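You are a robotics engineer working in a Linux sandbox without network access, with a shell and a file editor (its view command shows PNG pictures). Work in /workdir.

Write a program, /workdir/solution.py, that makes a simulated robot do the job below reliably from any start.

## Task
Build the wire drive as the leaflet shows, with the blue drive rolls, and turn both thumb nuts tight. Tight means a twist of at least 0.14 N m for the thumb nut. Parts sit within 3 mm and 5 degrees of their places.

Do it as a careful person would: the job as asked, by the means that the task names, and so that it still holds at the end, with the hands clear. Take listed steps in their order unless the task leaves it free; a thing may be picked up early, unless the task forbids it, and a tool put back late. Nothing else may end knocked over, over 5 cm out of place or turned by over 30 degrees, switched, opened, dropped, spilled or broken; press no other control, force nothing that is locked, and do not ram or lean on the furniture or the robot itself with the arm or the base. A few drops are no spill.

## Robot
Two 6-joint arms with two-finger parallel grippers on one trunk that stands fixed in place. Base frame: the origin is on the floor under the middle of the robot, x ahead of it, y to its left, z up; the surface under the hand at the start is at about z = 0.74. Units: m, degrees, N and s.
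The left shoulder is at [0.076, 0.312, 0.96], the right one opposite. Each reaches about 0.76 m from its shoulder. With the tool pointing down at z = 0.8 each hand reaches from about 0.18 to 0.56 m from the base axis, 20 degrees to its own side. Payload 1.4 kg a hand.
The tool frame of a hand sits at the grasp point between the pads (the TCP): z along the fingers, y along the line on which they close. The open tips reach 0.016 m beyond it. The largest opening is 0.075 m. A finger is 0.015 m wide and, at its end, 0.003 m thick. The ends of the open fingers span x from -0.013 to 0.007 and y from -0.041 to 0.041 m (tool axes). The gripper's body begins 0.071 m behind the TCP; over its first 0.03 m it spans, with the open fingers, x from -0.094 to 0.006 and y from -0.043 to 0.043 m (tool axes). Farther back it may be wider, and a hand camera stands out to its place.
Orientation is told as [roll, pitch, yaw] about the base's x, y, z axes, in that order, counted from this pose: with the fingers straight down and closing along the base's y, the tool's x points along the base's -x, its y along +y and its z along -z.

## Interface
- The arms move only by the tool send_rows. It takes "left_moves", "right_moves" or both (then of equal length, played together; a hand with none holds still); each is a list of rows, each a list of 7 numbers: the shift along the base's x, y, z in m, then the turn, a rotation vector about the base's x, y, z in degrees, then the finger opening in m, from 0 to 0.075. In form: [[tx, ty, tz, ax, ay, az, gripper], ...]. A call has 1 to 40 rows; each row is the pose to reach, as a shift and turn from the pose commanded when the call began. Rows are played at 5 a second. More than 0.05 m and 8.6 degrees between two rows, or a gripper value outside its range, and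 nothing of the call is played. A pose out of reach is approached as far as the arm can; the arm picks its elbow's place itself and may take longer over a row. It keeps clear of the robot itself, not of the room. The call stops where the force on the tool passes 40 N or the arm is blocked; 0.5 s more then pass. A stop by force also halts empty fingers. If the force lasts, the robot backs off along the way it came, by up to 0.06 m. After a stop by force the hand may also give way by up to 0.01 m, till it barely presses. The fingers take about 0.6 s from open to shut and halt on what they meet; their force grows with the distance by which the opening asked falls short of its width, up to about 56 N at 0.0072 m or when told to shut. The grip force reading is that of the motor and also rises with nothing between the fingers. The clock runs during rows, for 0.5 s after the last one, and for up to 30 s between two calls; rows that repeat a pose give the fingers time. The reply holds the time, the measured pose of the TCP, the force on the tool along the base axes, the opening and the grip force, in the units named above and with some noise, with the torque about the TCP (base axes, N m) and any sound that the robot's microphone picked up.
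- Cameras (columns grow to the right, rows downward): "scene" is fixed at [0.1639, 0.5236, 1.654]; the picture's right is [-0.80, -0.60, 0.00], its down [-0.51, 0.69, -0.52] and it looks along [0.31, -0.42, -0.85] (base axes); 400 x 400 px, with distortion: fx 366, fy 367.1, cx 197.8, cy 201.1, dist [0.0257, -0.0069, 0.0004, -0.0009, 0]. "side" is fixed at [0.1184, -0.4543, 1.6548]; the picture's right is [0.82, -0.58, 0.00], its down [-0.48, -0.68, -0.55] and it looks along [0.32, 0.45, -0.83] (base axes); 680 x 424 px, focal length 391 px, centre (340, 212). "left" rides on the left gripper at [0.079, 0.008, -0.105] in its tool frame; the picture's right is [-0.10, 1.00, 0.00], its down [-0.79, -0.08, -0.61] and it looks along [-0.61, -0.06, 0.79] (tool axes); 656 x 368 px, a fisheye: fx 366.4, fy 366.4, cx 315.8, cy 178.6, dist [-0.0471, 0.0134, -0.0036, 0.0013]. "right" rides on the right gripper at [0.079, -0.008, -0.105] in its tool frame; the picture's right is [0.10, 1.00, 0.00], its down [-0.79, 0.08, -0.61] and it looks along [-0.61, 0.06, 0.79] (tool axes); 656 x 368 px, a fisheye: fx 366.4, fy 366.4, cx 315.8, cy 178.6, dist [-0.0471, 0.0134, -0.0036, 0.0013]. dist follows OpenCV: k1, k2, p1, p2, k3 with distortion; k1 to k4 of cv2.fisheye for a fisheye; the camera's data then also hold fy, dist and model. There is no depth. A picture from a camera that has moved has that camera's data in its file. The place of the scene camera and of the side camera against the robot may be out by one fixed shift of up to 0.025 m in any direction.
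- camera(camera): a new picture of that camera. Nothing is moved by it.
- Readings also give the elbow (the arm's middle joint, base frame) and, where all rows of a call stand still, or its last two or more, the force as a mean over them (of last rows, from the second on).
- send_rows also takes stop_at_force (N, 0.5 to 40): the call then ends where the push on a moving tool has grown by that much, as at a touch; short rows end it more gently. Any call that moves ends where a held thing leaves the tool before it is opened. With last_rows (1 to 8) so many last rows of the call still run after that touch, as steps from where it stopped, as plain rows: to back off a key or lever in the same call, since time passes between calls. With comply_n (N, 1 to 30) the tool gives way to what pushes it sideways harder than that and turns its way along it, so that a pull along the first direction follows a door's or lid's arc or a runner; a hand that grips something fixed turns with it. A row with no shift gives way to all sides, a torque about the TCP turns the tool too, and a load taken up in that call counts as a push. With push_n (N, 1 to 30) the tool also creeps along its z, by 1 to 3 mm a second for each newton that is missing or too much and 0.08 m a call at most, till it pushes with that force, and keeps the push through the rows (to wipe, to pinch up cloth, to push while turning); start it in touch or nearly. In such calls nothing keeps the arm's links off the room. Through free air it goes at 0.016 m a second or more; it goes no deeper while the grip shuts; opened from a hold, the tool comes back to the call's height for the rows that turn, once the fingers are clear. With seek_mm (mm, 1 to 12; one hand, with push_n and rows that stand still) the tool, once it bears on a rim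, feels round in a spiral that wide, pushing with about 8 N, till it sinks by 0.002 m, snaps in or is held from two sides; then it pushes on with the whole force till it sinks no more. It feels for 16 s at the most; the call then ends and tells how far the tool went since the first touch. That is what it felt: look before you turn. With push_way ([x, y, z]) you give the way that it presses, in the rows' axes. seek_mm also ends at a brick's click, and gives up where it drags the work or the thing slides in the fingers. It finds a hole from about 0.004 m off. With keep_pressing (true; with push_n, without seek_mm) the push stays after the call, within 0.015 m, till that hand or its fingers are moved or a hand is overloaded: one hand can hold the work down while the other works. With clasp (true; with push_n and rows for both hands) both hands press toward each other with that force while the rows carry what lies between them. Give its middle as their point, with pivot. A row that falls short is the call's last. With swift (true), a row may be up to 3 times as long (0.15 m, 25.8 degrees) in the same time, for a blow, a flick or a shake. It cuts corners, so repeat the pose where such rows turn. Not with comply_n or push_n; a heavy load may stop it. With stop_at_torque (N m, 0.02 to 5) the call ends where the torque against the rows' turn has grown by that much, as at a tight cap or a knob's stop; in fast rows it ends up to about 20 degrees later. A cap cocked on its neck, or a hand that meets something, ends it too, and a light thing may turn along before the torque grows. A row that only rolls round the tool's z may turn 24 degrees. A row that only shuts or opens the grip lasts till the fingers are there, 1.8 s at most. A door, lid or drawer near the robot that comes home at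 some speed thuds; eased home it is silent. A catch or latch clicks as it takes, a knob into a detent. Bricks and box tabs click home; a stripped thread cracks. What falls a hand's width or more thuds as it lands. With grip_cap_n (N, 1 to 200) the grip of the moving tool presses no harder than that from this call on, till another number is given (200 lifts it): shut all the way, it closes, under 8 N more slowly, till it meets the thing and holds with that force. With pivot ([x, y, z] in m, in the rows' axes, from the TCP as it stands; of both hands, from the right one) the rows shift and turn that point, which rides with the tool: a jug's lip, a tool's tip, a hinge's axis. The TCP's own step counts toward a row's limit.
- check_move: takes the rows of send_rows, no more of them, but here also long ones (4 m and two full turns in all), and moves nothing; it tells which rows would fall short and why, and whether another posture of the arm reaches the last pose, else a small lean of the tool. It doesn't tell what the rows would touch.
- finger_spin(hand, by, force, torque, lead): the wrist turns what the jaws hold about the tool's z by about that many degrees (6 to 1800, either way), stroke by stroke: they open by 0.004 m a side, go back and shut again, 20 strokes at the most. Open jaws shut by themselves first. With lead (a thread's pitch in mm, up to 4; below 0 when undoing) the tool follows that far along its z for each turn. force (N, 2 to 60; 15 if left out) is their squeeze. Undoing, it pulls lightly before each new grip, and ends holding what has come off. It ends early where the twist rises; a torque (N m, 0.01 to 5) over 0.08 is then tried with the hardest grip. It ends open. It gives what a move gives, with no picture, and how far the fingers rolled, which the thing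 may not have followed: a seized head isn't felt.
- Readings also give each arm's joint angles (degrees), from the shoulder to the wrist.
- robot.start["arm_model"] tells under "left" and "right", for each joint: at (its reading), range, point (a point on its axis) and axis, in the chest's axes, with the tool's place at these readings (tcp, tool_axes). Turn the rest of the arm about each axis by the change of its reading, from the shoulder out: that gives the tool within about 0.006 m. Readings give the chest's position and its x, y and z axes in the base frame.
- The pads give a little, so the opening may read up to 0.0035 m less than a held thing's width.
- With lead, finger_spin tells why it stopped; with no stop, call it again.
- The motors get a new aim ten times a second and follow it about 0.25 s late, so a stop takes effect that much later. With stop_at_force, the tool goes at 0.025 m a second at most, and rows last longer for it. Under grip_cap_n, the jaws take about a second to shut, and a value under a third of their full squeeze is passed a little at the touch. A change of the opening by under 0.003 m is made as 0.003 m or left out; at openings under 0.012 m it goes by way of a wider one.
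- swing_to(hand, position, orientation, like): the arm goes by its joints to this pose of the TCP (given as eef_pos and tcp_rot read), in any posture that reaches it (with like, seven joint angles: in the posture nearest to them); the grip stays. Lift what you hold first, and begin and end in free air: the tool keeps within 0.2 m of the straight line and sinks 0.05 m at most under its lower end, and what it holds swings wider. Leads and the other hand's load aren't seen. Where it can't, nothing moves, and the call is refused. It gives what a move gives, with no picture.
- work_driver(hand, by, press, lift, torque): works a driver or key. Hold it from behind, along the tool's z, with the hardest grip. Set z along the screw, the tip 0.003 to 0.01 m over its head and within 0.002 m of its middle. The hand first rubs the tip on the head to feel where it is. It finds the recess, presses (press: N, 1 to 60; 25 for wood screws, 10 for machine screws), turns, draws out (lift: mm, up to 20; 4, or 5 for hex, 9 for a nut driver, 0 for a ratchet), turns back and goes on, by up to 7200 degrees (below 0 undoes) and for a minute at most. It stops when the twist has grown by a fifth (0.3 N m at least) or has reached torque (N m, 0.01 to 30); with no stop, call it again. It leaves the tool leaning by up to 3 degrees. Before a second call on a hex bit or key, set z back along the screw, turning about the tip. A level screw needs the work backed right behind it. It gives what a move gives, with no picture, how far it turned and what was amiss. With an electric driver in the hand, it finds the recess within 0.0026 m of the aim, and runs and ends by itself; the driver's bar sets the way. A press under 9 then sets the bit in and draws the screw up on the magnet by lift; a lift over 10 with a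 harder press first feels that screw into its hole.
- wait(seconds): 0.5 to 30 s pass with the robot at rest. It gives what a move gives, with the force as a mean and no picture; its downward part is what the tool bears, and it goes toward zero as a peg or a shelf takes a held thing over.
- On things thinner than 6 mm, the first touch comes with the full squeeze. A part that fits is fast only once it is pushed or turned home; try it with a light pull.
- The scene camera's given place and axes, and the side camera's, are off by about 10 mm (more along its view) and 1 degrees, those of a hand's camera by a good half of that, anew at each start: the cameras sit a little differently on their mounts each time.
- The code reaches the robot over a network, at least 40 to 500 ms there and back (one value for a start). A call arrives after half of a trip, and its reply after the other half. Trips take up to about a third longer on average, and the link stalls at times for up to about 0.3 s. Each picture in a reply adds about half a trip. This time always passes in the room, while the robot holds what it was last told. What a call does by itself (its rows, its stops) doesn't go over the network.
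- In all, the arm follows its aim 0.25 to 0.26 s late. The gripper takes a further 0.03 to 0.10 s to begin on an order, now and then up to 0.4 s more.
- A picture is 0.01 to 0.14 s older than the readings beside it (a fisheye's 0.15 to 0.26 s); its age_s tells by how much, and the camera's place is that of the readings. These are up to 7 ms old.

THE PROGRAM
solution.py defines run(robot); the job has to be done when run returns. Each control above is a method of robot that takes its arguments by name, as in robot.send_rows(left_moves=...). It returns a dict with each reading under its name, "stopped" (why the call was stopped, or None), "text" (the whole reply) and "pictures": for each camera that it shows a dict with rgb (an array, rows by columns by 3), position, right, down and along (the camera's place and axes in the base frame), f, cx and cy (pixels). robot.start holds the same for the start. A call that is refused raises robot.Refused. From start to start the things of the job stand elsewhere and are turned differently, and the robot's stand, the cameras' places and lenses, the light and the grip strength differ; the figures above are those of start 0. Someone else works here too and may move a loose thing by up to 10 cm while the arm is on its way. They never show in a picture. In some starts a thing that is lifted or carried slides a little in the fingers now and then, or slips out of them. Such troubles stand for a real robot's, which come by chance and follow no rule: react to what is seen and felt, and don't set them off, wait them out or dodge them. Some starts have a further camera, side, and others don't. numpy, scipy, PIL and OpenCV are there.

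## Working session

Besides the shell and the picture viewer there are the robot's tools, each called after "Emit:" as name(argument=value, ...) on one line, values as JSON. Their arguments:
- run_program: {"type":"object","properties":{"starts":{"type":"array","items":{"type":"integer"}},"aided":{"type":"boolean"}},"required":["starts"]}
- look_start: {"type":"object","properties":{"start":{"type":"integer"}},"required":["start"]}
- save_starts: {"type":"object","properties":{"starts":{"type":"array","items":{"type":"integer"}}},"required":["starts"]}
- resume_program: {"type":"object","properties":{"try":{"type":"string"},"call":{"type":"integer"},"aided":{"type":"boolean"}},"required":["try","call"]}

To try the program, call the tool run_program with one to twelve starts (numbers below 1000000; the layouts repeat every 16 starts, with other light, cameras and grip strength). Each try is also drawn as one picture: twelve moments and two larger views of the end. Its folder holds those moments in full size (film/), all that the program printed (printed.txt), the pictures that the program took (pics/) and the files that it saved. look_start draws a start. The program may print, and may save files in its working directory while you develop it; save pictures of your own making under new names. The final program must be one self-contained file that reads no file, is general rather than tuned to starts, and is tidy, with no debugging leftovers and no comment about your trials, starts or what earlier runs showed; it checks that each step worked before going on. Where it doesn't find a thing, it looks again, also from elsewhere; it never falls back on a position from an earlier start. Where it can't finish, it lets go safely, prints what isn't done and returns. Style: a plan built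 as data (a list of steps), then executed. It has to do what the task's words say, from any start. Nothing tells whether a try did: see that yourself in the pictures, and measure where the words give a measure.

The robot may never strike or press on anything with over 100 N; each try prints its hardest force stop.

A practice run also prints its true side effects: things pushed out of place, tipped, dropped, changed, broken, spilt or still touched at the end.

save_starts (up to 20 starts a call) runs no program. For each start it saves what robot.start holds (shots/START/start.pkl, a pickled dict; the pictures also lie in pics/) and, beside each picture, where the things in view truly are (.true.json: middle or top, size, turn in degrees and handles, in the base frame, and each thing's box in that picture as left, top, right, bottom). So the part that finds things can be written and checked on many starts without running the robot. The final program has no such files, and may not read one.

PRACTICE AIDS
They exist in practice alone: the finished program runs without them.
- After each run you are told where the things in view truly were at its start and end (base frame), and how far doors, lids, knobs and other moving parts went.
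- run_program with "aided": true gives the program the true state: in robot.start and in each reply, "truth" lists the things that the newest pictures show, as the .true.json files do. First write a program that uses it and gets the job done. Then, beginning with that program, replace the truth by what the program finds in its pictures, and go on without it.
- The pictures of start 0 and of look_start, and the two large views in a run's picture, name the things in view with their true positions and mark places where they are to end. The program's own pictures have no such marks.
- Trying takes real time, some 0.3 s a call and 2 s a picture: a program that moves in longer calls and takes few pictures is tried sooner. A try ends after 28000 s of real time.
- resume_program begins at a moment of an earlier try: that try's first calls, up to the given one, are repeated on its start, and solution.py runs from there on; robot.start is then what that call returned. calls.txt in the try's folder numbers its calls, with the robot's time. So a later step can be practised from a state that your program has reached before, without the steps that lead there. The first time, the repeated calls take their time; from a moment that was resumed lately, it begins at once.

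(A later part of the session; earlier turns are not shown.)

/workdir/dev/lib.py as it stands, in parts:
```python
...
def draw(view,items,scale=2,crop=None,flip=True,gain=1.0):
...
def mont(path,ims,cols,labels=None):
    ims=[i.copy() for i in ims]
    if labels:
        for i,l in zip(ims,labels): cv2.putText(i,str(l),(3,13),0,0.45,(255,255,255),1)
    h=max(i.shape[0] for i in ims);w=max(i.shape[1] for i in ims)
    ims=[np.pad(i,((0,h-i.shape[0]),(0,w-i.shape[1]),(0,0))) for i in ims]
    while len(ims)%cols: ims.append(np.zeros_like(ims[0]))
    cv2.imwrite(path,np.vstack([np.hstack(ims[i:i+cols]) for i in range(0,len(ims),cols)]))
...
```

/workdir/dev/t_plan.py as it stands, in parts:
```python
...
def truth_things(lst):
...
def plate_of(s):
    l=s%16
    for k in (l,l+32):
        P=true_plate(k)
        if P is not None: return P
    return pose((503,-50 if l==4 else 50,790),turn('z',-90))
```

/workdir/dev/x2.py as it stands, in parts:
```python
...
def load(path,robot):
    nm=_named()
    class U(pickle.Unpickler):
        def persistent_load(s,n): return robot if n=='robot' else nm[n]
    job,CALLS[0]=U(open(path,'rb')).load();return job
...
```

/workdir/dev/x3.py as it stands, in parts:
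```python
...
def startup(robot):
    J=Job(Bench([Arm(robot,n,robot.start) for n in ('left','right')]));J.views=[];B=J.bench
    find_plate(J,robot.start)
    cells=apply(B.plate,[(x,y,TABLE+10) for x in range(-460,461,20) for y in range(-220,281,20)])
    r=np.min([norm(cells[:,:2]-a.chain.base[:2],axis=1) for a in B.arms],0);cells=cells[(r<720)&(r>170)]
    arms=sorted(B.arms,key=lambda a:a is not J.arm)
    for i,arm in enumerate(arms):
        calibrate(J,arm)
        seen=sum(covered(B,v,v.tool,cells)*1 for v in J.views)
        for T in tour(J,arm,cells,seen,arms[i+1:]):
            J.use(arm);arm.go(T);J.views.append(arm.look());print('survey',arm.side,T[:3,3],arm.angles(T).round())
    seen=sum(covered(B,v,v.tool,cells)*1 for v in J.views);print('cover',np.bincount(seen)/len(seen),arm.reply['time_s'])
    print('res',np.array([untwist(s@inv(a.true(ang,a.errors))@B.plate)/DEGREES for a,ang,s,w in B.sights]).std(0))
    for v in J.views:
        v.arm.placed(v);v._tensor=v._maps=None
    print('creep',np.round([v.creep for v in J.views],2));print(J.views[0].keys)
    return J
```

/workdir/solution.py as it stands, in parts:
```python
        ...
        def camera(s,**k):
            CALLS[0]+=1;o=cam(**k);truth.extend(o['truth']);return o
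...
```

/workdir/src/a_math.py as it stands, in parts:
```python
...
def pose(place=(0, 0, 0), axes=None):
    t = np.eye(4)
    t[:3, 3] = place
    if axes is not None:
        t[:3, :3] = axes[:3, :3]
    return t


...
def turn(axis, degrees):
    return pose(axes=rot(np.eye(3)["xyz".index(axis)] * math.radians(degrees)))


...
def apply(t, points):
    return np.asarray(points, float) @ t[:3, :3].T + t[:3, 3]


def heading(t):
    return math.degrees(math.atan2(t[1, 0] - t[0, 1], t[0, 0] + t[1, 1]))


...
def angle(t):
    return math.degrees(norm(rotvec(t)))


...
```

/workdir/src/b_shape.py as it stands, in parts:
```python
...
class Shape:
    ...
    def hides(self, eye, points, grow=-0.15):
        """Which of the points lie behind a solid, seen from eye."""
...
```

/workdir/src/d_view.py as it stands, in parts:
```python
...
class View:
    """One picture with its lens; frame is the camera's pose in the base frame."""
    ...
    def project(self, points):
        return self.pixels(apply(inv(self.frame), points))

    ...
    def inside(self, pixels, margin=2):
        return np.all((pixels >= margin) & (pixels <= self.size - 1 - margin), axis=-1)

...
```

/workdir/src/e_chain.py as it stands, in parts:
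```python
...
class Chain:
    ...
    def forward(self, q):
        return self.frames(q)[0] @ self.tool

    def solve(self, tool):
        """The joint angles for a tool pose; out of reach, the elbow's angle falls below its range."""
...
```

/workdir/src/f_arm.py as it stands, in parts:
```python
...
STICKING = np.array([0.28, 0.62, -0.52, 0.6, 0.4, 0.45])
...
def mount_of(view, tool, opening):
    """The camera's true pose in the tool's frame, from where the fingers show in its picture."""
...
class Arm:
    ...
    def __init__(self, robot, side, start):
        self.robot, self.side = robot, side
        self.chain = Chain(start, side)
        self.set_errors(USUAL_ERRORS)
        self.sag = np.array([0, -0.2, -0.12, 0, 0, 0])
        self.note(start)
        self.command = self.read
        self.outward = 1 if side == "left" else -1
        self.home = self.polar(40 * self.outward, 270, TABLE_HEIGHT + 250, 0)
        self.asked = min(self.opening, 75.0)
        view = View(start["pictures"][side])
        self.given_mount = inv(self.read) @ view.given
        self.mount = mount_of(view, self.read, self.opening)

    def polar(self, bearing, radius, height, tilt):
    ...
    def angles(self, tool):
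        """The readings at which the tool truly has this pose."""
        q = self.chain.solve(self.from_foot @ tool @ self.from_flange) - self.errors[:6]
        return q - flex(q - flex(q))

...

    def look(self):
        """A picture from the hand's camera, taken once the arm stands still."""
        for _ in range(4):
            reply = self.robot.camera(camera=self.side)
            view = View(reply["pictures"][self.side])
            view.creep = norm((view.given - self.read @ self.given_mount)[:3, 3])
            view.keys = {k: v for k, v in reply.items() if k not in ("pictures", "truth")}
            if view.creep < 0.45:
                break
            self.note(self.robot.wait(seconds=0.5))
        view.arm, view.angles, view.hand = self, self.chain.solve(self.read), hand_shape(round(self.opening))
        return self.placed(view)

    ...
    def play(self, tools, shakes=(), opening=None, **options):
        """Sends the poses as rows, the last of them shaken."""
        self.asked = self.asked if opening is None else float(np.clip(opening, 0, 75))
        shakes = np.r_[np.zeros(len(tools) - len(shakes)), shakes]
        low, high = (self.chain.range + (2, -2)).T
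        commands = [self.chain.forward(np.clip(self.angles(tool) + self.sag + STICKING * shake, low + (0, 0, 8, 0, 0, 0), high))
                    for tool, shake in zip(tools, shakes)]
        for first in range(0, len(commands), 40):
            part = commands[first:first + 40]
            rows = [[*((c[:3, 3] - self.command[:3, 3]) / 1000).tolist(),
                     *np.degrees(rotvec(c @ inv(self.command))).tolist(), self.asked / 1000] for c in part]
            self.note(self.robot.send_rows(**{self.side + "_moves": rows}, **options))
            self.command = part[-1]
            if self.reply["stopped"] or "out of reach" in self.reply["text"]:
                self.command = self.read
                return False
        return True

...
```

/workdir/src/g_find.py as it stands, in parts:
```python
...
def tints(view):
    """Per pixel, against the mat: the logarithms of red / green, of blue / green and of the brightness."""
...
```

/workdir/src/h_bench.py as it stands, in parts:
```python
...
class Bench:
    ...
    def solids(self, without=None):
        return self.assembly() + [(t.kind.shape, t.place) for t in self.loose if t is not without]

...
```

Emit:
run_program(starts=[35,40,41,42,43,44,45,46,47], aided=true)

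```text
start 35: the program ran to its end; ended at 122 s after 110 calls; force stops 0; side effects: none; picture: runs/027_start35/film.png
truly, at the start (base frame, m): small gear middle [0.518, 0.21, 0.749], turned -113.0 degrees; large gear middle [0.362, 0.165, 0.75], turned -78.0 degrees; drive roll middle [0.401, -0.157, 0.746], turned -84.0 degrees; left-hand pressure arm middle [0.652, 0.414, 0.761], turned -92.0 degrees; tensioner middle [0.635, -0.025, 0.752], turned -106.0 degrees; large gear middle [0.438, 0.281, 0.75], turned -78.0 degrees; drive roll middle [0.542, -0.295, 0.746], turned -71.0 degrees; right-hand pressure arm middle [0.67, 0.272, 0.761], turned -56.0 degrees; tensioner middle [0.636, -0.231, 0.752], turned -117.0 degrees; middle wire guide middle [0.451, 0.172, 0.757], turned -56.0 degrees; inlet guide middle [0.514, 0.34, 0.757], turned -99.0 degrees; thumb nut middle [0.54, -0.189, 0.747], turned -84.0 degrees; thumb nut middle [0.389, -0.221, 0.747], turned -112.0 degrees; drive roll middle [0.463, -0.215, 0.746], turned -90.0 degrees
truly, at the end (base frame, m): small gear middle [0.518, 0.21, 0.749], turned -113.0 degrees; large gear middle [0.362, 0.165, 0.75], turned -78.0 degrees; drive roll middle [0.401, -0.157, 0.746], turned -84.0 degrees; left-hand pressure arm middle [0.652, 0.414, 0.761], turned -92.0 degrees; tensioner middle [0.635, -0.025, 0.752], turned -106.0 degrees; large gear middle [0.438, 0.281, 0.75], turned -78.0 degrees; drive roll middle [0.542, -0.295, 0.746], turned -71.0 degrees; right-hand pressure arm middle [0.67, 0.272, 0.761], turned -56.0 degrees; tensioner middle [0.636, -0.231, 0.752], turned -117.0 degrees; middle wire guide middle [0.451, 0.172, 0.757], turned -56.0 degrees; inlet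 guide middle [0.514, 0.34, 0.757], turned -99.0 degrees; thumb nut middle [0.54, -0.189, 0.747], turned -84.0 degrees; thumb nut middle [0.389, -0.221, 0.747], turned -112.0 degrees; drive roll middle [0.463, -0.215, 0.746], turned -90.0 degrees; drive roll middle [0.538, -0.14, 0.746], turned -90.0 degrees

start 40: the program ran to its end; ended at 1 s after 1 calls; force stops 0; side effects: none; picture: runs/027_start40/film.png
truly, at the start (base frame, m): small gear middle [0.449, -0.149, 0.749], turned -158.0 degrees; large gear middle [0.396, -0.111, 0.75], turned -113.0 degrees; drive roll middle [0.24, -0.327, 0.746], turned -121.0 degrees; left-hand pressure arm middle [0.659, -0.134, 0.761], turned -134.0 degrees; tensioner middle [0.348, -0.458, 0.752], turned -153.0 degrees; large gear middle [0.579, -0.104, 0.75], turned -118.0 degrees; drive roll middle [0.218, -0.618, 0.746], turned -137.0 degrees; right-hand pressure arm middle [0.605, -0.246, 0.761], turned -137.0 degrees; tensioner middle [0.35, -0.579, 0.752], turned -160.0 degrees; middle wire guide middle [0.51, -0.264, 0.757], turned -131.0 degrees; inlet guide middle [0.499, -0.182, 0.757], turned -115.0 degrees; thumb nut middle [0.258, -0.41, 0.747], turned -165.0 degrees; thumb nut middle [0.1, -0.488, 0.747], turned -139.0 degrees; drive roll middle [0.282, -0.479, 0.746], turned -135.0 degrees; drive roll middle [0.176, -0.479, 0.746], turned -135.0 degrees; leaflet middle [0.63, -0.452, 0.873], turned -137.0 degrees
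truly, at the end (base frame, m): small gear middle [0.449, -0.149, 0.749], turned -158.0 degrees; large gear middle [0.396, -0.111, 0.75], turned -113.0 degrees; drive roll middle [0.24, -0.327, 0.746], turned -121.0 degrees; left-hand pressure arm middle [0.659, -0.134, 0.761], turned -134.0 degrees; tensioner middle [0.348, -0.458, 0.752], turned -153.0 degrees; large gear middle [0.579, -0.104, 0.75], turned -118.0 degrees; drive roll middle [0.218, -0.618, 0.746], turned -137.0 degrees; right-hand pressure arm middle [0.605, -0.246, 0.761], turned -137.0 degrees; tensioner middle [0.35, -0.579, 0.752], turned -160.0 degrees; middle wire guide middle [0.51, -0.264, 0.757], turned -131.0 degrees; inlet guide middle [0.499, -0.182, 0.757], turned -115.0 degrees; thumb nut middle [0.258, -0.41, 0.747], turned -165.0 degrees; thumb nut middle [0.1, -0.488, 0.747], turned -139.0 degrees; drive roll middle [0.282, -0.479, 0.746], turned -135.0 degrees; drive roll middle [0.176, -0.479, 0.746], turned -135.0 degrees; leaflet middle [0.63, -0.452, 0.873], turned -137.0 degrees

start 41: the program ran to its end; ended at 112 s after 115 calls; force stops 0; side effects: none; picture: runs/027_start41/film.png
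truly, at the start (base frame, m): small gear middle [0.357, 0.128, 0.749], turned -100.0 degrees; large gear middle [0.408, 0.274, 0.75], turned -83.0 degrees; drive roll middle [0.467, -0.141, 0.746], turned -114.0 degrees; left-hand pressure arm middle [0.579, 0.417, 0.761], turned -83.0 degrees; tensioner middle [0.567, -0.063, 0.752], turned -68.0 degrees; large gear middle [0.437, 0.41, 0.75], turned -82.0 degrees; drive roll middle [0.405, -0.213, 0.746], turned -97.0 degrees; right-hand pressure arm middle [0.639, 0.296, 0.761], turned -124.0 degrees; tensioner middle [0.549, -0.288, 0.752], turned -71.0 degrees; middle wire guide middle [0.572, 0.207, 0.757], turned -118.0 degrees; inlet guide middle [0.418, 0.194, 0.757], turned -127.0 degrees; thumb nut middle [0.674, -0.126, 0.747], turned -72.0 degrees; thumb nut middle [0.371, -0.283, 0.747], turned -110.0 degrees; drive roll middle [0.463, -0.215, 0.746], turned -90.0 degrees; drive roll middle [0.538, -0.14, 0.746], turned -90.0 degrees
truly, at the end (base frame, m): small gear middle [0.357, 0.128, 0.749], turned -100.0 degrees; large gear middle [0.408, 0.274, 0.75], turned -83.0 degrees; drive roll middle [0.467, -0.141, 0.746], turned -114.0 degrees; left-hand pressure arm middle [0.579, 0.417, 0.761], turned -83.0 degrees; tensioner middle [0.567, -0.063, 0.752], turned -68.0 degrees; large gear middle [0.437, 0.41, 0.75], turned -82.0 degrees; drive roll middle [0.405, -0.213, 0.746], turned -97.0 degrees; right-hand pressure arm middle [0.639, 0.296, 0.761], turned -124.0 degrees; tensioner middle [0.549, -0.288, 0.752], turned -71.0 degrees; middle wire guide middle [0.572, 0.207, 0.757], turned -118.0 degrees; inlet guide middle [0.418, 0.194, 0.757], turned -127.0 degrees; thumb nut middle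 [0.674, -0.126, 0.747], turned -72.0 degrees; thumb nut middle [0.371, -0.283, 0.747], turned -110.0 degrees; drive roll middle [0.463, -0.215, 0.746], turned -90.0 degrees; drive roll middle [0.538, -0.14, 0.746], turned -90.0 degrees

start 42: the program ran to its end; ended at 150 s after 120 calls; force stops 0; side effects: none; picture: runs/027_start42/film.png
truly, at the start (base frame, m): small gear middle [0.484, 0.229, 0.749], turned -109.0 degrees; large gear middle [0.37, 0.191, 0.75], turned -92.0 degrees; drive roll middle [0.465, -0.148, 0.746], turned -80.0 degrees; left-hand pressure arm middle [0.659, 0.372, 0.761], turned -103.0 degrees; tensioner middle [0.59, -0.04, 0.752], turned -82.0 degrees; large gear middle [0.494, 0.39, 0.75], turned -54.0 degrees; drive roll middle [0.519, -0.316, 0.746], turned -111.0 degrees; right-hand pressure arm middle [0.663, 0.201, 0.761], turned -79.0 degrees; tensioner middle [0.635, -0.166, 0.752], turned -79.0 degrees; middle wire guide middle [0.506, 0.184, 0.757], turned -124.0 degrees; inlet guide middle [0.42, 0.295, 0.757], turned -60.0 degrees; thumb nut middle [0.482, -0.091, 0.747], turned -73.0 degrees; thumb nut middle [0.362, -0.162, 0.747], turned -129.0 degrees; drive roll middle [0.463, -0.215, 0.746], turned -90.0 degrees
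truly, at the end (base frame, m): small gear middle [0.484, 0.229, 0.749], turned -109.0 degrees; large gear middle [0.37, 0.191, 0.75], turned -92.0 degrees; drive roll middle [0.465, -0.148, 0.746], turned -80.0 degrees; left-hand pressure arm middle [0.659, 0.372, 0.761], turned -103.0 degrees; tensioner middle [0.59, -0.04, 0.752], turned -82.0 degrees; large gear middle [0.494, 0.39, 0.75], turned -54.0 degrees; drive roll middle [0.519, -0.316, 0.746], turned -111.0 degrees; right-hand pressure arm middle [0.663, 0.201, 0.761], turned -79.0 degrees; tensioner middle [0.635, -0.166, 0.752], turned -79.0 degrees; middle wire guide middle [0.506, 0.184, 0.757], turned -124.0 degrees; inlet guide middle [0.42, 0.295, 0.757], turned -60.0 degrees; thumb nut middle [0.482, -0.091, 0.747], turned -73.0 degrees; thumb nut middle [0.362, -0.162, 0.747], turned -129.0 degrees; drive roll middle [0.463, -0.215, 0.746], turned -90.0 degrees; drive roll middle [0.538, -0.14, 0.746], turned -90.0 degrees

start 43: the program ran to its end; ended at 158 s after 118 calls; force stops 0; side effects: none; picture: runs/027_start43/film.png
truly, at the start (base frame, m): small gear middle [0.541, 0.178, 0.749], turned -126.0 degrees; large gear middle [0.387, 0.162, 0.75], turned -92.0 degrees; drive roll middle [0.4, -0.017, 0.746], turned -118.0 degrees; left-hand pressure arm middle [0.543, 0.421, 0.761], turned -116.0 degrees; tensioner middle [0.597, -0.043, 0.752], turned -56.0 degrees; large gear middle [0.435, 0.382, 0.75], turned -72.0 degrees; drive roll middle [0.554, -0.285, 0.746], turned -95.0 degrees; right-hand pressure arm middle [0.616, 0.254, 0.761], turned -92.0 degrees; tensioner middle [0.638, -0.263, 0.752], turned -90.0 degrees; middle wire guide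 middle [0.596, 0.173, 0.757], turned -112.0 degrees; inlet guide middle [0.402, 0.233, 0.757], turned -64.0 degrees; thumb nut middle [0.522, -0.228, 0.747], turned -115.0 degrees; thumb nut middle [0.414, -0.203, 0.747], turned -92.0 degrees; drive roll middle [0.463, -0.215, 0.746], turned -90.0 degrees; drive roll middle [0.538, -0.14, 0.746], turned -90.0 degrees
truly, at the end (base frame, m): small gear middle [0.541, 0.178, 0.749], turned -126.0 degrees; large gear middle [0.387, 0.162, 0.75], turned -92.0 degrees; drive roll middle [0.4, -0.017, 0.746], turned -118.0 degrees; left-hand pressure arm middle [0.543, 0.421, 0.761], turned -116.0 degrees; tensioner middle [0.597, -0.043, 0.752], turned -56.0 degrees; large gear middle [0.435, 0.382, 0.75], turned -72.0 degrees; drive roll middle [0.554, -0.285, 0.746], turned -95.0 degrees; right-hand pressure arm middle [0.616, 0.254, 0.761], turned -92.0 degrees; tensioner middle [0.638, -0.263, 0.752], turned -90.0 degrees; middle wire guide middle [0.596, 0.173, 0.757], turned -112.0 degrees; inlet guide middle [0.402, 0.233, 0.757], turned -64.0 degrees; thumb nut middle [0.522, -0.228, 0.747], turned -115.0 degrees; thumb nut middle [0.414, -0.203, 0.747], turned -92.0 degrees; drive roll middle [0.463, -0.215, 0.746], turned -90.0 degrees; drive roll middle [0.538, -0.14, 0.746], turned -90.0 degrees

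start 44: the program ran to its end; ended at 124 s after 117 calls; force stops 0; side effects: none; picture: runs/027_start44/film.png
truly, at the start (base frame, m): small gear middle [0.579, 0.155, 0.749], turned -74.0 degrees; large gear middle [0.403, 0.287, 0.75], turned -81.0 degrees; drive roll middle [0.41, -0.045, 0.746], turned -58.0 degrees; left-hand pressure arm middle [0.691, 0.259, 0.761], turned -84.0 degrees; tensioner middle [0.502, -0.091, 0.752], turned -93.0 degrees; large gear middle [0.45, 0.368, 0.75], turned -69.0 degrees; drive roll middle [0.54, -0.303, 0.746], turned -57.0 degrees; right-hand pressure arm middle [0.599, 0.256, 0.761], turned -69.0 degrees; tensioner middle [0.614, -0.121, 0.752], turned -83.0 degrees; middle wire guide middle [0.484, 0.174, 0.757], turned -119.0 degrees; inlet guide middle [0.489, 0.296, 0.757], turned -119.0 degrees; thumb nut middle [0.603, -0.255, 0.747], turned -55.0 degrees; thumb nut middle [0.516, -0.219, 0.747], turned -106.0 degrees; drive roll middle [0.463, -0.215, 0.746], turned -90.0 degrees
truly, at the end (base frame, m): small gear middle [0.579, 0.155, 0.749], turned -74.0 degrees; large gear middle [0.403, 0.287, 0.75], turned -81.0 degrees; drive roll middle [0.41, -0.045, 0.746], turned -58.0 degrees; left-hand pressure arm middle [0.691, 0.259, 0.761], turned -84.0 degrees; tensioner middle [0.502, -0.091, 0.752], turned -93.0 degrees; large gear middle [0.45, 0.368, 0.75], turned -69.0 degrees; drive roll middle [0.54, -0.303, 0.746], turned -57.0 degrees; right-hand pressure arm middle [0.599, 0.256, 0.761], turned -69.0 degrees; tensioner middle [0.614, -0.121, 0.752], turned -83.0 degrees; middle wire guide middle [0.484, 0.174, 0.757], turned -119.0 degrees; inlet guide middle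 [0.489, 0.296, 0.757], turned -119.0 degrees; thumb nut middle [0.603, -0.255, 0.747], turned -55.0 degrees; thumb nut middle [0.516, -0.219, 0.747], turned -106.0 degrees; drive roll middle [0.463, -0.215, 0.746], turned -90.0 degrees; drive roll middle [0.538, -0.14, 0.746], turned -90.0 degrees

start 45: the program ran to its end; ended at 107 s after 103 calls; force stops 0; side effects: none; picture: runs/027_start45/film.png
truly, at the start (base frame, m): small gear middle [0.348, 0.1, 0.749], turned -65.0 degrees; large gear middle [0.392, 0.266, 0.75], turned -116.0 degrees; drive roll middle [0.393, -0.082, 0.746], turned -59.0 degrees; left-hand pressure arm middle [0.59, 0.384, 0.761], turned -55.0 degrees; tensioner middle [0.573, -0.065, 0.752], turned -81.0 degrees; large gear middle [0.485, 0.405, 0.75], turned -87.0 degrees; drive roll middle [0.549, -0.303, 0.746], turned -101.0 degrees; right-hand pressure arm middle [0.606, 0.237, 0.761], turned -119.0 degrees; tensioner middle [0.754, -0.217, 0.752], turned -99.0 degrees; middle wire guide middle [0.416, 0.145, 0.757], turned -77.0 degrees; inlet guide middle [0.478, 0.304, 0.757], turned -83.0 degrees; thumb nut middle [0.621, -0.138, 0.747], turned -77.0 degrees; thumb nut middle [0.338, -0.249, 0.747], turned -77.0 degrees; drive roll middle [0.463, -0.215, 0.746], turned -90.0 degrees
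truly, at the end (base frame, m): small gear middle [0.348, 0.1, 0.749], turned -65.0 degrees; large gear middle [0.392, 0.266, 0.75], turned -116.0 degrees; drive roll middle [0.393, -0.082, 0.746], turned -59.0 degrees; left-hand pressure arm middle [0.59, 0.384, 0.761], turned -55.0 degrees; tensioner middle [0.573, -0.065, 0.752], turned -81.0 degrees; large gear middle [0.485, 0.405, 0.75], turned -87.0 degrees; drive roll middle [0.549, -0.303, 0.746], turned -101.0 degrees; right-hand pressure arm middle [0.606, 0.237, 0.761], turned -119.0 degrees; tensioner middle [0.754, -0.217, 0.752], turned -99.0 degrees; middle wire guide middle [0.416, 0.145, 0.757], turned -77.0 degrees; inlet guide middle [0.478, 0.304, 0.757], turned -83.0 degrees; thumb nut middle [0.621, -0.138, 0.747], turned -77.0 degrees; thumb nut middle [0.338, -0.249, 0.747], turned -77.0 degrees; drive roll middle [0.463, -0.215, 0.746], turned -90.0 degrees; drive roll middle [0.538, -0.14, 0.746], turned -90.0 degrees

start 46: the program ran to its end; ended at 160 s after 118 calls; force stops 0; side effects: none; picture: runs/027_start46/film.png
truly, at the start (base frame, m): small gear middle [0.366, 0.114, 0.749], turned -85.0 degrees; large gear middle [0.467, 0.164, 0.75], turned -63.0 degrees; drive roll middle [0.42, -0.147, 0.746], turned -89.0 degrees; left-hand pressure arm middle [0.551, 0.397, 0.761], turned -89.0 degrees; tensioner middle [0.619, -0.068, 0.752], turned -78.0 degrees; large gear middle [0.365, 0.317, 0.75], turned -94.0 degrees; drive roll middle [0.542, -0.285, 0.746], turned -75.0 degrees; right-hand pressure arm middle [0.655, 0.222, 0.761], turned -83.0 degrees; tensioner middle [0.625, -0.255, 0.752], turned -113.0 degrees; middle wire guide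 middle [0.571, 0.215, 0.757], turned -97.0 degrees; inlet guide middle [0.483, 0.319, 0.757], turned -116.0 degrees; thumb nut middle [0.522, -0.211, 0.747], turned -123.0 degrees; thumb nut middle [0.46, -0.268, 0.747], turned -114.0 degrees; drive roll middle [0.463, -0.215, 0.746], turned -90.0 degrees; drive roll middle [0.538, -0.14, 0.746], turned -90.0 degrees
truly, at the end (base frame, m): small gear middle [0.366, 0.114, 0.749], turned -85.0 degrees; large gear middle [0.467, 0.164, 0.75], turned -63.0 degrees; drive roll middle [0.42, -0.147, 0.746], turned -89.0 degrees; left-hand pressure arm middle [0.551, 0.397, 0.761], turned -89.0 degrees; tensioner middle [0.619, -0.068, 0.752], turned -78.0 degrees; large gear middle [0.365, 0.317, 0.75], turned -94.0 degrees; drive roll middle [0.542, -0.285, 0.746], turned -75.0 degrees; right-hand pressure arm middle [0.655, 0.222, 0.761], turned -83.0 degrees; tensioner middle [0.625, -0.255, 0.752], turned -113.0 degrees; middle wire guide middle [0.571, 0.215, 0.757], turned -97.0 degrees; inlet guide middle [0.483, 0.319, 0.757], turned -116.0 degrees; thumb nut middle [0.522, -0.211, 0.747], turned -123.0 degrees; thumb nut middle [0.46, -0.268, 0.747], turned -114.0 degrees; drive roll middle [0.463, -0.215, 0.746], turned -90.0 degrees; drive roll middle [0.538, -0.14, 0.746], turned -90.0 degrees

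start 47: the program ran to its end; ended at 121 s after 84 calls; force stops 0; side effects: none; picture: runs/027_start47/film.png
truly, at the start (base frame, m): small gear middle [0.507, 0.221, 0.749], turned -120.0 degrees; large gear middle [0.411, 0.287, 0.75], turned -68.0 degrees; drive roll middle [0.391, -0.023, 0.746], turned -110.0 degrees; left-hand pressure arm middle [0.586, 0.408, 0.761], turned -82.0 degrees; tensioner middle [0.666, -0.14, 0.752], turned -96.0 degrees; large gear middle [0.481, 0.376, 0.75], turned -107.0 degrees; drive roll middle [0.558, -0.33, 0.746], turned -117.0 degrees; right-hand pressure arm middle [0.588, 0.193, 0.761], turned -82.0 degrees; tensioner middle [0.664, -0.273, 0.752], turned -110.0 degrees; middle wire guide middle [0.419, 0.151, 0.757], turned -111.0 degrees; inlet guide middle [0.496, 0.159, 0.757], turned -88.0 degrees; thumb nut middle [0.64, -0.093, 0.747], turned -73.0 degrees; thumb nut middle [0.451, -0.303, 0.747], turned -111.0 degrees; drive roll middle [0.463, -0.215, 0.746], turned -90.0 degrees
truly, at the end (base frame, m): small gear middle [0.507, 0.221, 0.749], turned -120.0 degrees; large gear middle [0.411, 0.287, 0.75], turned -68.0 degrees; drive roll middle [0.391, -0.023, 0.746], turned -110.0 degrees; left-hand pressure arm middle [0.586, 0.408, 0.761], turned -82.0 degrees; tensioner middle [0.666, -0.14, 0.752], turned -96.0 degrees; large gear middle [0.481, 0.376, 0.75], turned -107.0 degrees; drive roll middle [0.558, -0.33, 0.746], turned -117.0 degrees; right-hand pressure arm middle [0.588, 0.193, 0.761], turned -82.0 degrees; tensioner middle [0.664, -0.273, 0.752], turned -110.0 degrees; middle wire guide middle [0.419, 0.151, 0.757], turned -111.0 degrees; inlet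 guide middle [0.496, 0.159, 0.757], turned -88.0 degrees; thumb nut middle [0.64, -0.093, 0.747], turned -73.0 degrees; thumb nut middle [0.451, -0.303, 0.747], turned -111.0 degrees; drive roll middle [0.463, -0.215, 0.746], turned -90.0 degrees; drive roll middle [0.538, -0.14, 0.746], turned -90.0 degrees
```

```bash
cd /workdir; cat runs/027_start40/out.txt | tail -8; cat runs/027_start35/out.txt | cut -c1-600; for s in 41 42 43 44 45 46 47; do grep -A1 -h -E '^(res|creep|real)' runs/027_start$s/out.txt | grep -E '^(res|creep|real)' | cut -c1-150; done; head -30 runs/027_start35/calls.txt | tr '\n' ';'
```

```text
    CALLS[0]+=1;o=x(**k)
                  ~^^^^^
           ~~~~~~~~~~~~^^
Refused: row 9 steps farther than a row can; nothing moved
first 0.5397207126672423 [486.9   72.48 764.22] -88.21336776992348 5.015460694580072
left 0.55 [ 3.51  0.16 -0.09 -0.16  0.25 -0.06] [28. 24. 90. 51. 90. -0.]
left 0.56 [-1.52  2.58 -0.47 -0.33 -0.15  0.23] [  4.  44.  70.  67.  53. -81.]
left 0.55 [-0.36  0.36 -0.14 -0.09 -0.06  0.02] [ 28.   7. 128.  13.  91.   2.]
left 0.61 [-0.57  2.3  -0.85 -0.03 -0.05 -0.01] [30. 58. 40. 80. 98. 48.]
left 0.55 [-0.66  0.26  2.04  0.6  -0.06 -0.02] [ 52.  43.  70.  67. 128.  83.]
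[ 0.01 -0.41  0.29 -4.55 -1.07 -1.52 -2.    0.45 -3.63 -0.12  0.1   0.01 -0.   -0.   -2.14  0.1  -0.82] [522.05  45.69 789.74] -90.0366461352299
survey left [470.82 387.32 965.  ] [-12.  38.  58.  81.  91.   2.]
survey left [324.93 417.95 990.  ] [-24.  23.  78.  94.  91.   2.]
right 0.62 [-19.49 -21.53  12.47   1.76   3.07  -0.07] [36. 37. 69. 54. 89. -0.]
right 0.62 [ 3.08  2.7  -1.15  0.21  0.29 -0.34] [ 16.  53.  51.  65.  51. -78.]
right 0.55 [ 0.71  0.74  1.92  0.3   0.   -0.24] [ 38.  15. 116.   7.  89.   2.]
right 0.61 [ 1.87  1.55  2.17  0.58 -0.12 -0.01] [ 58.  37.  79.  42. 122.  61.]
right 0.55 [ 0.94  0.91 -0.09  0.4  -0.16 -0.05] [ 59.  56.  44.  70. 126.  81.]
[-0.08 -0.71  0.9   3.58  1.1  -0.29 -2.22  0.2  -3.81 -0.01  0.33 -0.   15.75 -1.5  -8.19 -0.28 -0.91] [504.55  44.19 790.24] -90.48119572940932
survey right [ 480. -300.  965.] [ 0. 33. 64. 71. 89.  0.]
survey right [ 343.66 -360.29  990.  ] [-12.  20.  81.  86.  89.  -0.]
cover [0.1  0.21 0.14 0.11 0.1  0.12 0.1  0.06 0.04 0.02 0.  ] 121.6
res [0.57 0.91 0.64 0.18 0.1  0.1 ]
creep [0.87 0.73 0.89 0.47 0.28 0.35 0.36 0.43 1.24 2.02 1.49 0.94 1.31 0.62 0.14]
{'stopped': None, 'text': 'taken', 'taken': ''}
== checkpoint s call 110
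real 197.16121244430542 6.515060953
res [0.83 0.65 0.4  0.12 0.1  0.13]
creep [0.49 0.38 1.09 0.96 0.9  0.66 0.23 0.46 1.04 2.14 1.09 0.69 0.68 0.14 0.18]
real 192.30117988586426 6.335145209
res [0.65 0.57 0.39 0.15 0.13 0.14]
creep [0.61 0.34 0.93 0.94 1.16 0.94 0.66 0.69 0.68 1.9  0.56 0.73 0.93 0.4  0.45]
real 220.18143272399902 6.312476236
res [0.74 0.98 0.54 0.13 0.09 0.12]
creep [0.62 0.79 1.04 1.31 0.72 0.58 0.44 0.42 0.41 1.74 0.96 0.52 0.89 0.54 0.65]
real 222.69835925102234 6.376554193
res [0.85 0.83 0.69 0.38 0.21 0.24]
creep [0.18 0.43 0.99 0.64 0.72 1.2  0.6  0.52 0.6  1.33 2.33 1.25 1.27 1.37 0.32 0.35]
real 202.84682321548462 6.60708868
res [1.07 1.58 0.7  0.11 0.09 0.14]
creep [0.51 0.28 1.33 0.71 0.51 0.18 0.27 0.44 0.16 0.6  1.91 0.89 0.85 0.8  0.38 0.61]
real 187.00921773910522 6.423532481
res [1.31 1.54 0.82 0.26 0.2  0.09]
creep [0.53 0.45 1.33 0.43 0.59 0.52 0.3  0.33 0.31 0.81 2.1  1.03 1.06 0.9  0.26 0.6 ]
real 215.59059762954712 6.304214163
res [0.8  0.87 0.47 0.16 0.13 0.13]
creep [0.43 0.39 0.88 0.39 0.36 0.85 0.42 0.3  0.4  0.89 1.26 0.68 0.28 0.43 0.51 0.57]
real 180.06472063064575 6.33778222
1 4.0 s send_rows;2 6.9 s send_rows;3 7.0 s camera;4 8.3 s wait;5 8.4 s camera;6 9.7 s wait;7 9.9 s camera;8 11.1 s wait;9 11.3 s camera;10 12.5 s wait;11 15.6 s send_rows;12 15.8 s camera;13 17.1 s wait;14 17.2 s camera;15 18.5 s wait;16 18.7 s camera;17 19.9 s wait;18 20.1 s camera;19 21.4 s wait;20 25.1 s send_rows;21 25.3 s camera;22 26.5 s wait;23 26.7 s camera;24 28.0 s wait;25 28.1 s camera;26 29.4 s wait;27 29.6 s camera;28 30.8 s wait;29 34.6 s send_rows;30 34.7 s camera;
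```

```bash
cd /workdir; python - <<'E'
import json,glob,numpy as np
for s in (35,41,43):
    fs=sorted(f for f in glob.glob(f'runs/027_start{s}/pics/*.json') if 'true' not in f and '000' not in f);P=np.array([json.load(open(f))['position'] for f in fs])*1000
    d=np.linalg.norm(np.diff(P,axis=0),axis=1);print(s,' '.join('|' if x>10 else '%.1f'%x for x in d))
E
```

```text
35 0.0 0.1 0.1 | 0.0 0.2 0.1 | 0.1 0.1 0.1 | 0.1 0.1 0.1 | | | 0.1 0.1 0.1 | 0.0 | 0.0 0.1 0.1 | 0.0 0.1 0.0 | 0.0 0.1 0.1 | 0.1 0.1 0.1 | 0.1 0.1 0.1 | 0.1 0.0 0.0 |
41 0.1 0.0 0.1 | 0.1 0.0 0.1 | 0.1 0.1 0.1 | 0.1 0.1 0.1 | 0.0 0.1 0.1 | 0.0 0.1 0.1 | | 0.1 0.0 0.0 | 0.1 0.2 0.0 | 0.1 0.0 0.1 | 0.1 0.0 0.1 | 0.1 0.0 0.1 | 0.1 0.1 0.1 | |
43 0.1 0.1 0.0 | 0.1 0.2 0.1 | 0.1 0.1 0.1 | 0.1 0.1 0.1 | 0.1 0.1 0.0 | 0.1 0.1 0.1 | | | 0.1 | 0.1 0.1 0.1 | 0.1 0.1 0.1 | 0.1 0.2 0.1 | 0.2 0.1 0.2 | 0.0 0.1 0.0 | 0.1 0.0 0.2
```

```bash
cd /workdir; python - <<'E'
p='src/f_arm.py';s=open(p).read()
a=s.index("    def look(self)");b=s.index("        view.arm, view.angles, view.hand")
s=s[:a]+'''    def look(self):
        view = View(self.robot.camera(camera=self.side)["pictures"][self.side])
'''+s[b:]
s=s.replace('''        view = View(start["pictures"][side])
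        self.given_mount = inv(self.read) @ view.given
        self.mount = mount_of(view, self.read, self.opening)
''','''        self.mount = mount_of(View(start["pictures"][side]), self.read, self.opening)
''')
a=s.index("        commands = [self.chain.forward(np.clip");b=s.index("        for first in range(0, len(commands), 40)")
s=s[:a]+'''        size = 3 if options.get("swift") else 1
        last, commands = self.chain.solve(self.command), [self.command]
        for tool, shake in zip(tools, shakes):
            q = np.clip(self.angles(tool) + self.sag + STICKING * shake, low + (0, 0, 8, 0, 0, 0), high)
            for count in itertools.count(1):
                steps = commands[-1:] + [self.chain.forward(last + (q - last) * (k + 1) / count) for k in range(count)]
                if all(norm((b - a)[:3, 3]) < 48 * size and angle(b @ inv(a)) < 8.4 * size for a, b in zip(steps, steps[1:])):
                    break
            last, commands = q, commands + steps[1:]
        del commands[0]
'''+s[b:]
open(p,'w').write(s)
p='dev/x3.py';s=open(p).read()
s=s.replace("    print('creep',np.round([v.creep for v in J.views],2));print(J.views[0].keys)\n","")
open(p,'w').write(s)
E
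cat > dev/data.py <<'E'
from x2 import *
STARTS=[32,33,34,35,36,37,38,39,41,42,43,44,45,46,47]
def data(s):
    f=sorted(glob.glob(f'/workdir/runs/*_start{s}/ck_s.pkl'))[-1];J=load(f,None);tr,start=pickle.load(open(f.replace('ck_s','truth'),'rb'))
    L=truth_things(tr);P=plate_of(s);C=J.bench.plate@inv(P)
    for t in L:
        if t.kind is BLUE_ROLL and min(norm(apply(P,(x,y,-50))-t.place[:3,3]) for x,y in ((265,-40),(190,35)))<3: t.kind=YELLOW_ROLL
        t.place=C@t.place
    lf=[t for t in tr if t['name']=='leaflet']
    for v in J.views: v.tints=None
    return J,L,(C@pose(np.array(lf[0]['centre'])*1000,turn('z',lf[0]['yaw'])) if lf else None),start
E
cat > dev/t_col.py <<'E'
from data import *
im=np.zeros((700,1400,3),'uint8');names={}
cols=[(0,140,255),(200,200,200),(255,80,0),(0,255,255),(90,90,90),(0,90,160),(0,255,0),(255,255,160),(255,255,160),(0,0,255)]
K=[SMALL_GEAR,LARGE_GEAR,BLUE_ROLL,YELLOW_ROLL,NUT,MIDDLE_GUIDE,INLET_GUIDE,LEFT_ARM,RIGHT_ARM,TENSIONER];S={k.name:[] for k in K};S['mat']=[];S['red']=[]
rng=np.random.default_rng(0)
for s in STARTS:
    J,L,lf,st=data(s);B=J.bench;B.loose=L;print(s,len(L),None if lf is None else ((inv(B.plate)@lf)[:3,3],heading(inv(B.plate)@lf)))
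    for v in J.views[::2]:
        T=tints(v);eye=v.frame[:3,3]
        for t in L:
            sk=t.kind.shape.skin;c=t.kind.shape.centre;pts=sk[rng.integers(len(sk),size=60)];pts=c+(pts-c)*0.55
            if t.kind is TENSIONER: pts=np.r_[np.array([0,0,12])+rng.normal(0,2,(30,3)),np.array([0,52,12])+rng.normal(0,3,(30,3))]
            if t.kind.period==0 and t.kind is not NUT: a=rng.uniform(0,7,60);pts=np.c_[16*np.cos(a),16*np.sin(a),0*a+10]
            w=apply(t.place,pts);px=v.project(w);ok=v.inside(px,3)&(norm(w-eye,axis=1)<420)&(apply(inv(v.frame),w)[:,2]>0)
            for sh,p in v.covers+B.solids(t): ok&=~sh.hides(apply(inv(p),eye),apply(inv(p),w),5)
            px=np.round(px).astype(int)
            for i in np.nonzero(ok)[0]: S['red' if t.kind is TENSIONER and i>=30 else t.kind.name].append(T[px[i,1],px[i,0]])
        w=apply(B.plate,np.c_[rng.uniform(-400,400,300),rng.uniform(-190,130,300),np.full(300,-50)]);px=v.project(w);ok=v.inside(px,3)&(norm(w-eye,axis=1)<420)&(apply(inv(v.frame),w)[:,2]>0)
        for sh,p in v.covers+B.solids(): ok&=~sh.hides(apply(inv(p),eye),apply(inv(p),w),8)
        px=np.round(px[ok]).astype(int);S['mat']+=list(T[px[:,1],px[:,0]])
cs=dict(zip([k.name for k in K],cols));cs['mat']=(60,110,40);cs['red']=(0,0,255);cs['tensioner']=(120,60,120)
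for n,x in S.items():
    x=np.array(x);print('%-24s'%n,len(x),'u',np.percentile(x[:,0],(5,25,50,75,95)),'v',np.percentile(x[:,1],(5,25,50,75,95)),'l',np.percentile(x[:,2],(5,25,50,75,95)))
    for u,v,l in x[rng.integers(len(x),size=1500)]:
        for a,b in ((250+u*200,350-v*200),(950+u*200,300-l*150)):
            if 0<=a<1400 and 0<=b<700: im[int(b),int(a)]=cs[n]
cv2.imwrite('v/a.png',im)
E
python dev/t_col.py
```

```text
32 15 (array([-40., 316.,  83.]), -2.0000000000000027)
33 15 (array([-90., 281.,  83.]), -7.999999999999998)
34 15 (array([ 25.02, 343.  ,  83.  ]), -1.0845558236667299e-16)
35 15 (array([ 71., 303.,  83.]), -1.0000000000000013)
36 15 (array([-63., 311.,  83.]), 12.999999999999995)
37 15 (array([-57.98, 253.  ,  83.  ]), 3.0000000000000044)
38 15 (array([ 36., 304.,  83.]), -5.000000000000008)
39 15 (array([-99.98, 340.  ,  83.  ]), -8.999999999999998)
41 15 (array([-61.98, 318.  ,  83.  ]), 2.0000000000000027)
42 15 (array([-98., 327.,  83.]), 3.999999999999992)
43 15 (array([ 47.02, 320.  ,  83.  ]), 12.000000000000004)
44 15 (array([ 95.02, 279.  ,  83.  ]), 1.0000000000000016)
45 15 (array([  4.02, 354.  ,  83.  ]), 3.999999999999993)
46 15 (array([-20.98, 313.  ,  83.  ]), -4.000000000000004)
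47 15 (array([-124.,  279.,   83.]), -10.000000000000002)
small gear               2517 u [0.4  0.49 0.55 0.61 0.69] v [-1.5  -1.24 -1.02 -0.74 -0.48] l [-1.17 -0.62 -0.37 -0.13  0.29]
large gear               2892 u [0.18 0.22 0.26 0.32 0.37] v [-0.04  0.03  0.1   0.16  0.2 ] l [-1.39 -0.39 -0.09  0.2   0.56]
blue drive roll          2114 u [-0.31 -0.25 -0.17 -0.02  0.16] v [0.3  0.53 0.73 0.78 0.82] l [-0.43 -0.14 -0.04  0.06  0.4 ]
yellow drive roll        3146 u [0.26 0.43 0.46 0.47 0.49] v [-1.59 -1.35 -1.18 -0.79 -0.02] l [-0.03  0.31  0.41  0.52  0.6 ]
thumb nut                2139 u [0.2  0.25 0.3  0.42 0.55] v [-0.49 -0.06  0.11  0.16  0.19] l [-1.44 -1.14 -0.8  -0.5   0.09]
middle wire guide        2777 u [0.23 0.28 0.32 0.42 0.63] v [-1.04 -0.88 -0.8  -0.7  -0.44] l [-0.65 -0.49 -0.39 -0.22  0.2 ]
inlet guide              2309 u [-0.82 -0.75 -0.67 -0.55  0.11] v [-0.64 -0.46 -0.42 -0.38 -0.3 ] l [-0.6  -0.25 -0.02  0.17  0.36]
left-hand pressure arm   756 u [0.23 0.27 0.29 0.31 0.36] v [0.06 0.11 0.13 0.16 0.19] l [-0.4  -0.01  0.32  0.41  0.63]
right-hand pressure arm  1183 u [0.16 0.25 0.28 0.31 0.36] v [0.04 0.11 0.13 0.16 0.19] l [-0.66 -0.21  0.1   0.36  0.52]
tensioner                1111 u [-0.01  0.1   0.16  0.22  0.31] v [-0.08  0.01  0.06  0.11  0.17] l [-2.23 -1.76 -1.55 -1.35 -0.76]
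mat                      4353 u [-0.03 -0.02 -0.01  0.01  0.03] v [-0.04 -0.01  0.    0.01  0.03] l [-0.25 -0.07  0.02  0.1   0.19]
red                      946 u [0.35 1.16 1.33 1.5  1.63] v [-0.16 -0.06  0.02  0.09  0.15] l [-1.45 -0.98 -0.75 -0.53 -0.14]
```

View /workdir/v/a.png

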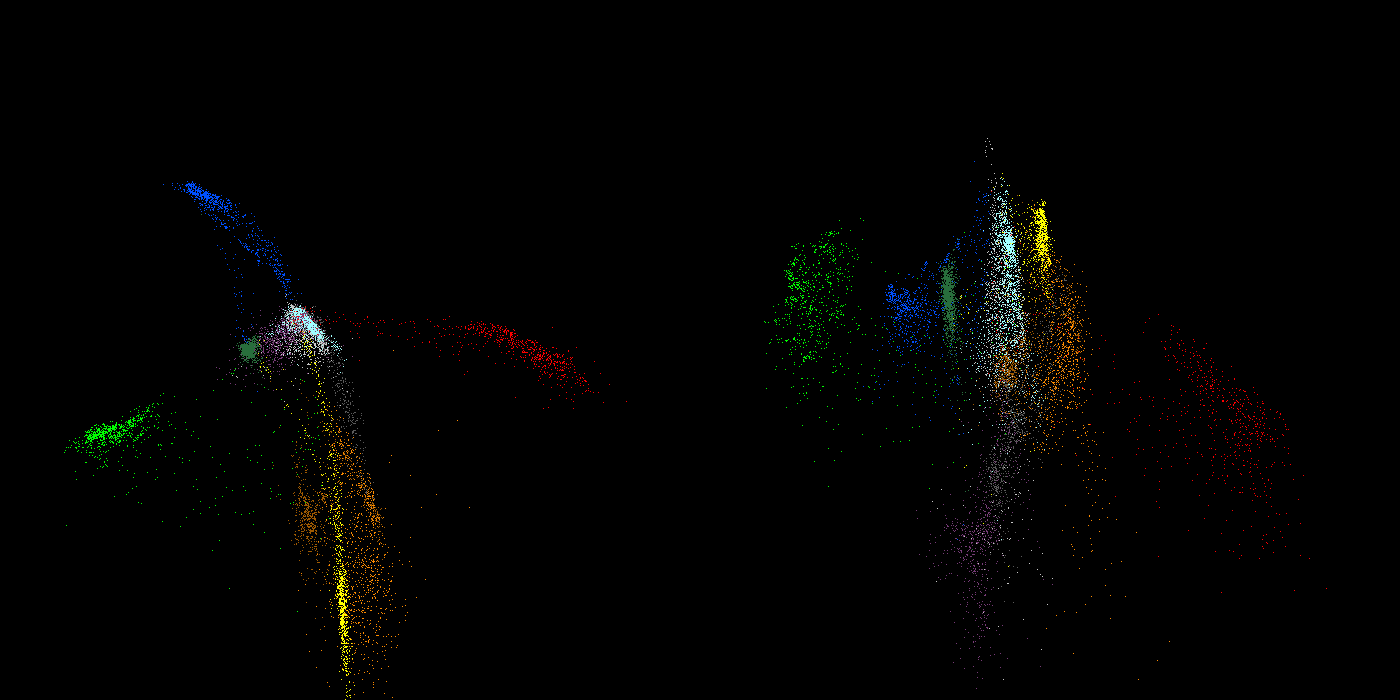

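```bash
cd /workdir; cat > dev/t_leaf.py <<'E'
from data import *
tr,st=pickle.load(open('runs/027_start43/truth.pkl','rb'));print([t for t in tr if t['name']=='leaflet'][0]);print({t['name'] for t in tr})
ims=[]
for s in (43,47):
    J,L,lf,st=data(s)
    vs=sorted(J.views,key=lambda v:-v.inside(v.project(apply(lf,[(x,y,z) for x in(-150,0,150) for y in (-60,60) for z in(-130,0,130)]))).sum())
    for v in vs[:3]: ims.append(draw(v,[(PLATE,J.bench.plate)],1))
ims.append(st['pictures']['scene']['rgb'][:368,:,::-1]);
if 'side' in st['pictures']: ims.append(st['pictures']['side']['rgb'][:368,:656,::-1])
mont('v/a.png',ims,2)
E
python dev/t_leaf.py
```

```text
{'name': 'leaflet', 'centre': [0.823, 0.003, 0.873], 'size': [0.42, 0.193, 0.265], 'yaw': -78.0, 'tilt': 0, 'foot_top_z': [0.74, 1.005]}
{'large gear', 'leaflet', 'tensioner', 'thumb nut', 'middle wire guide', 'right-hand pressure arm', 'small gear', 'drive roll', 'left-hand pressure arm', 'inlet guide'}
```

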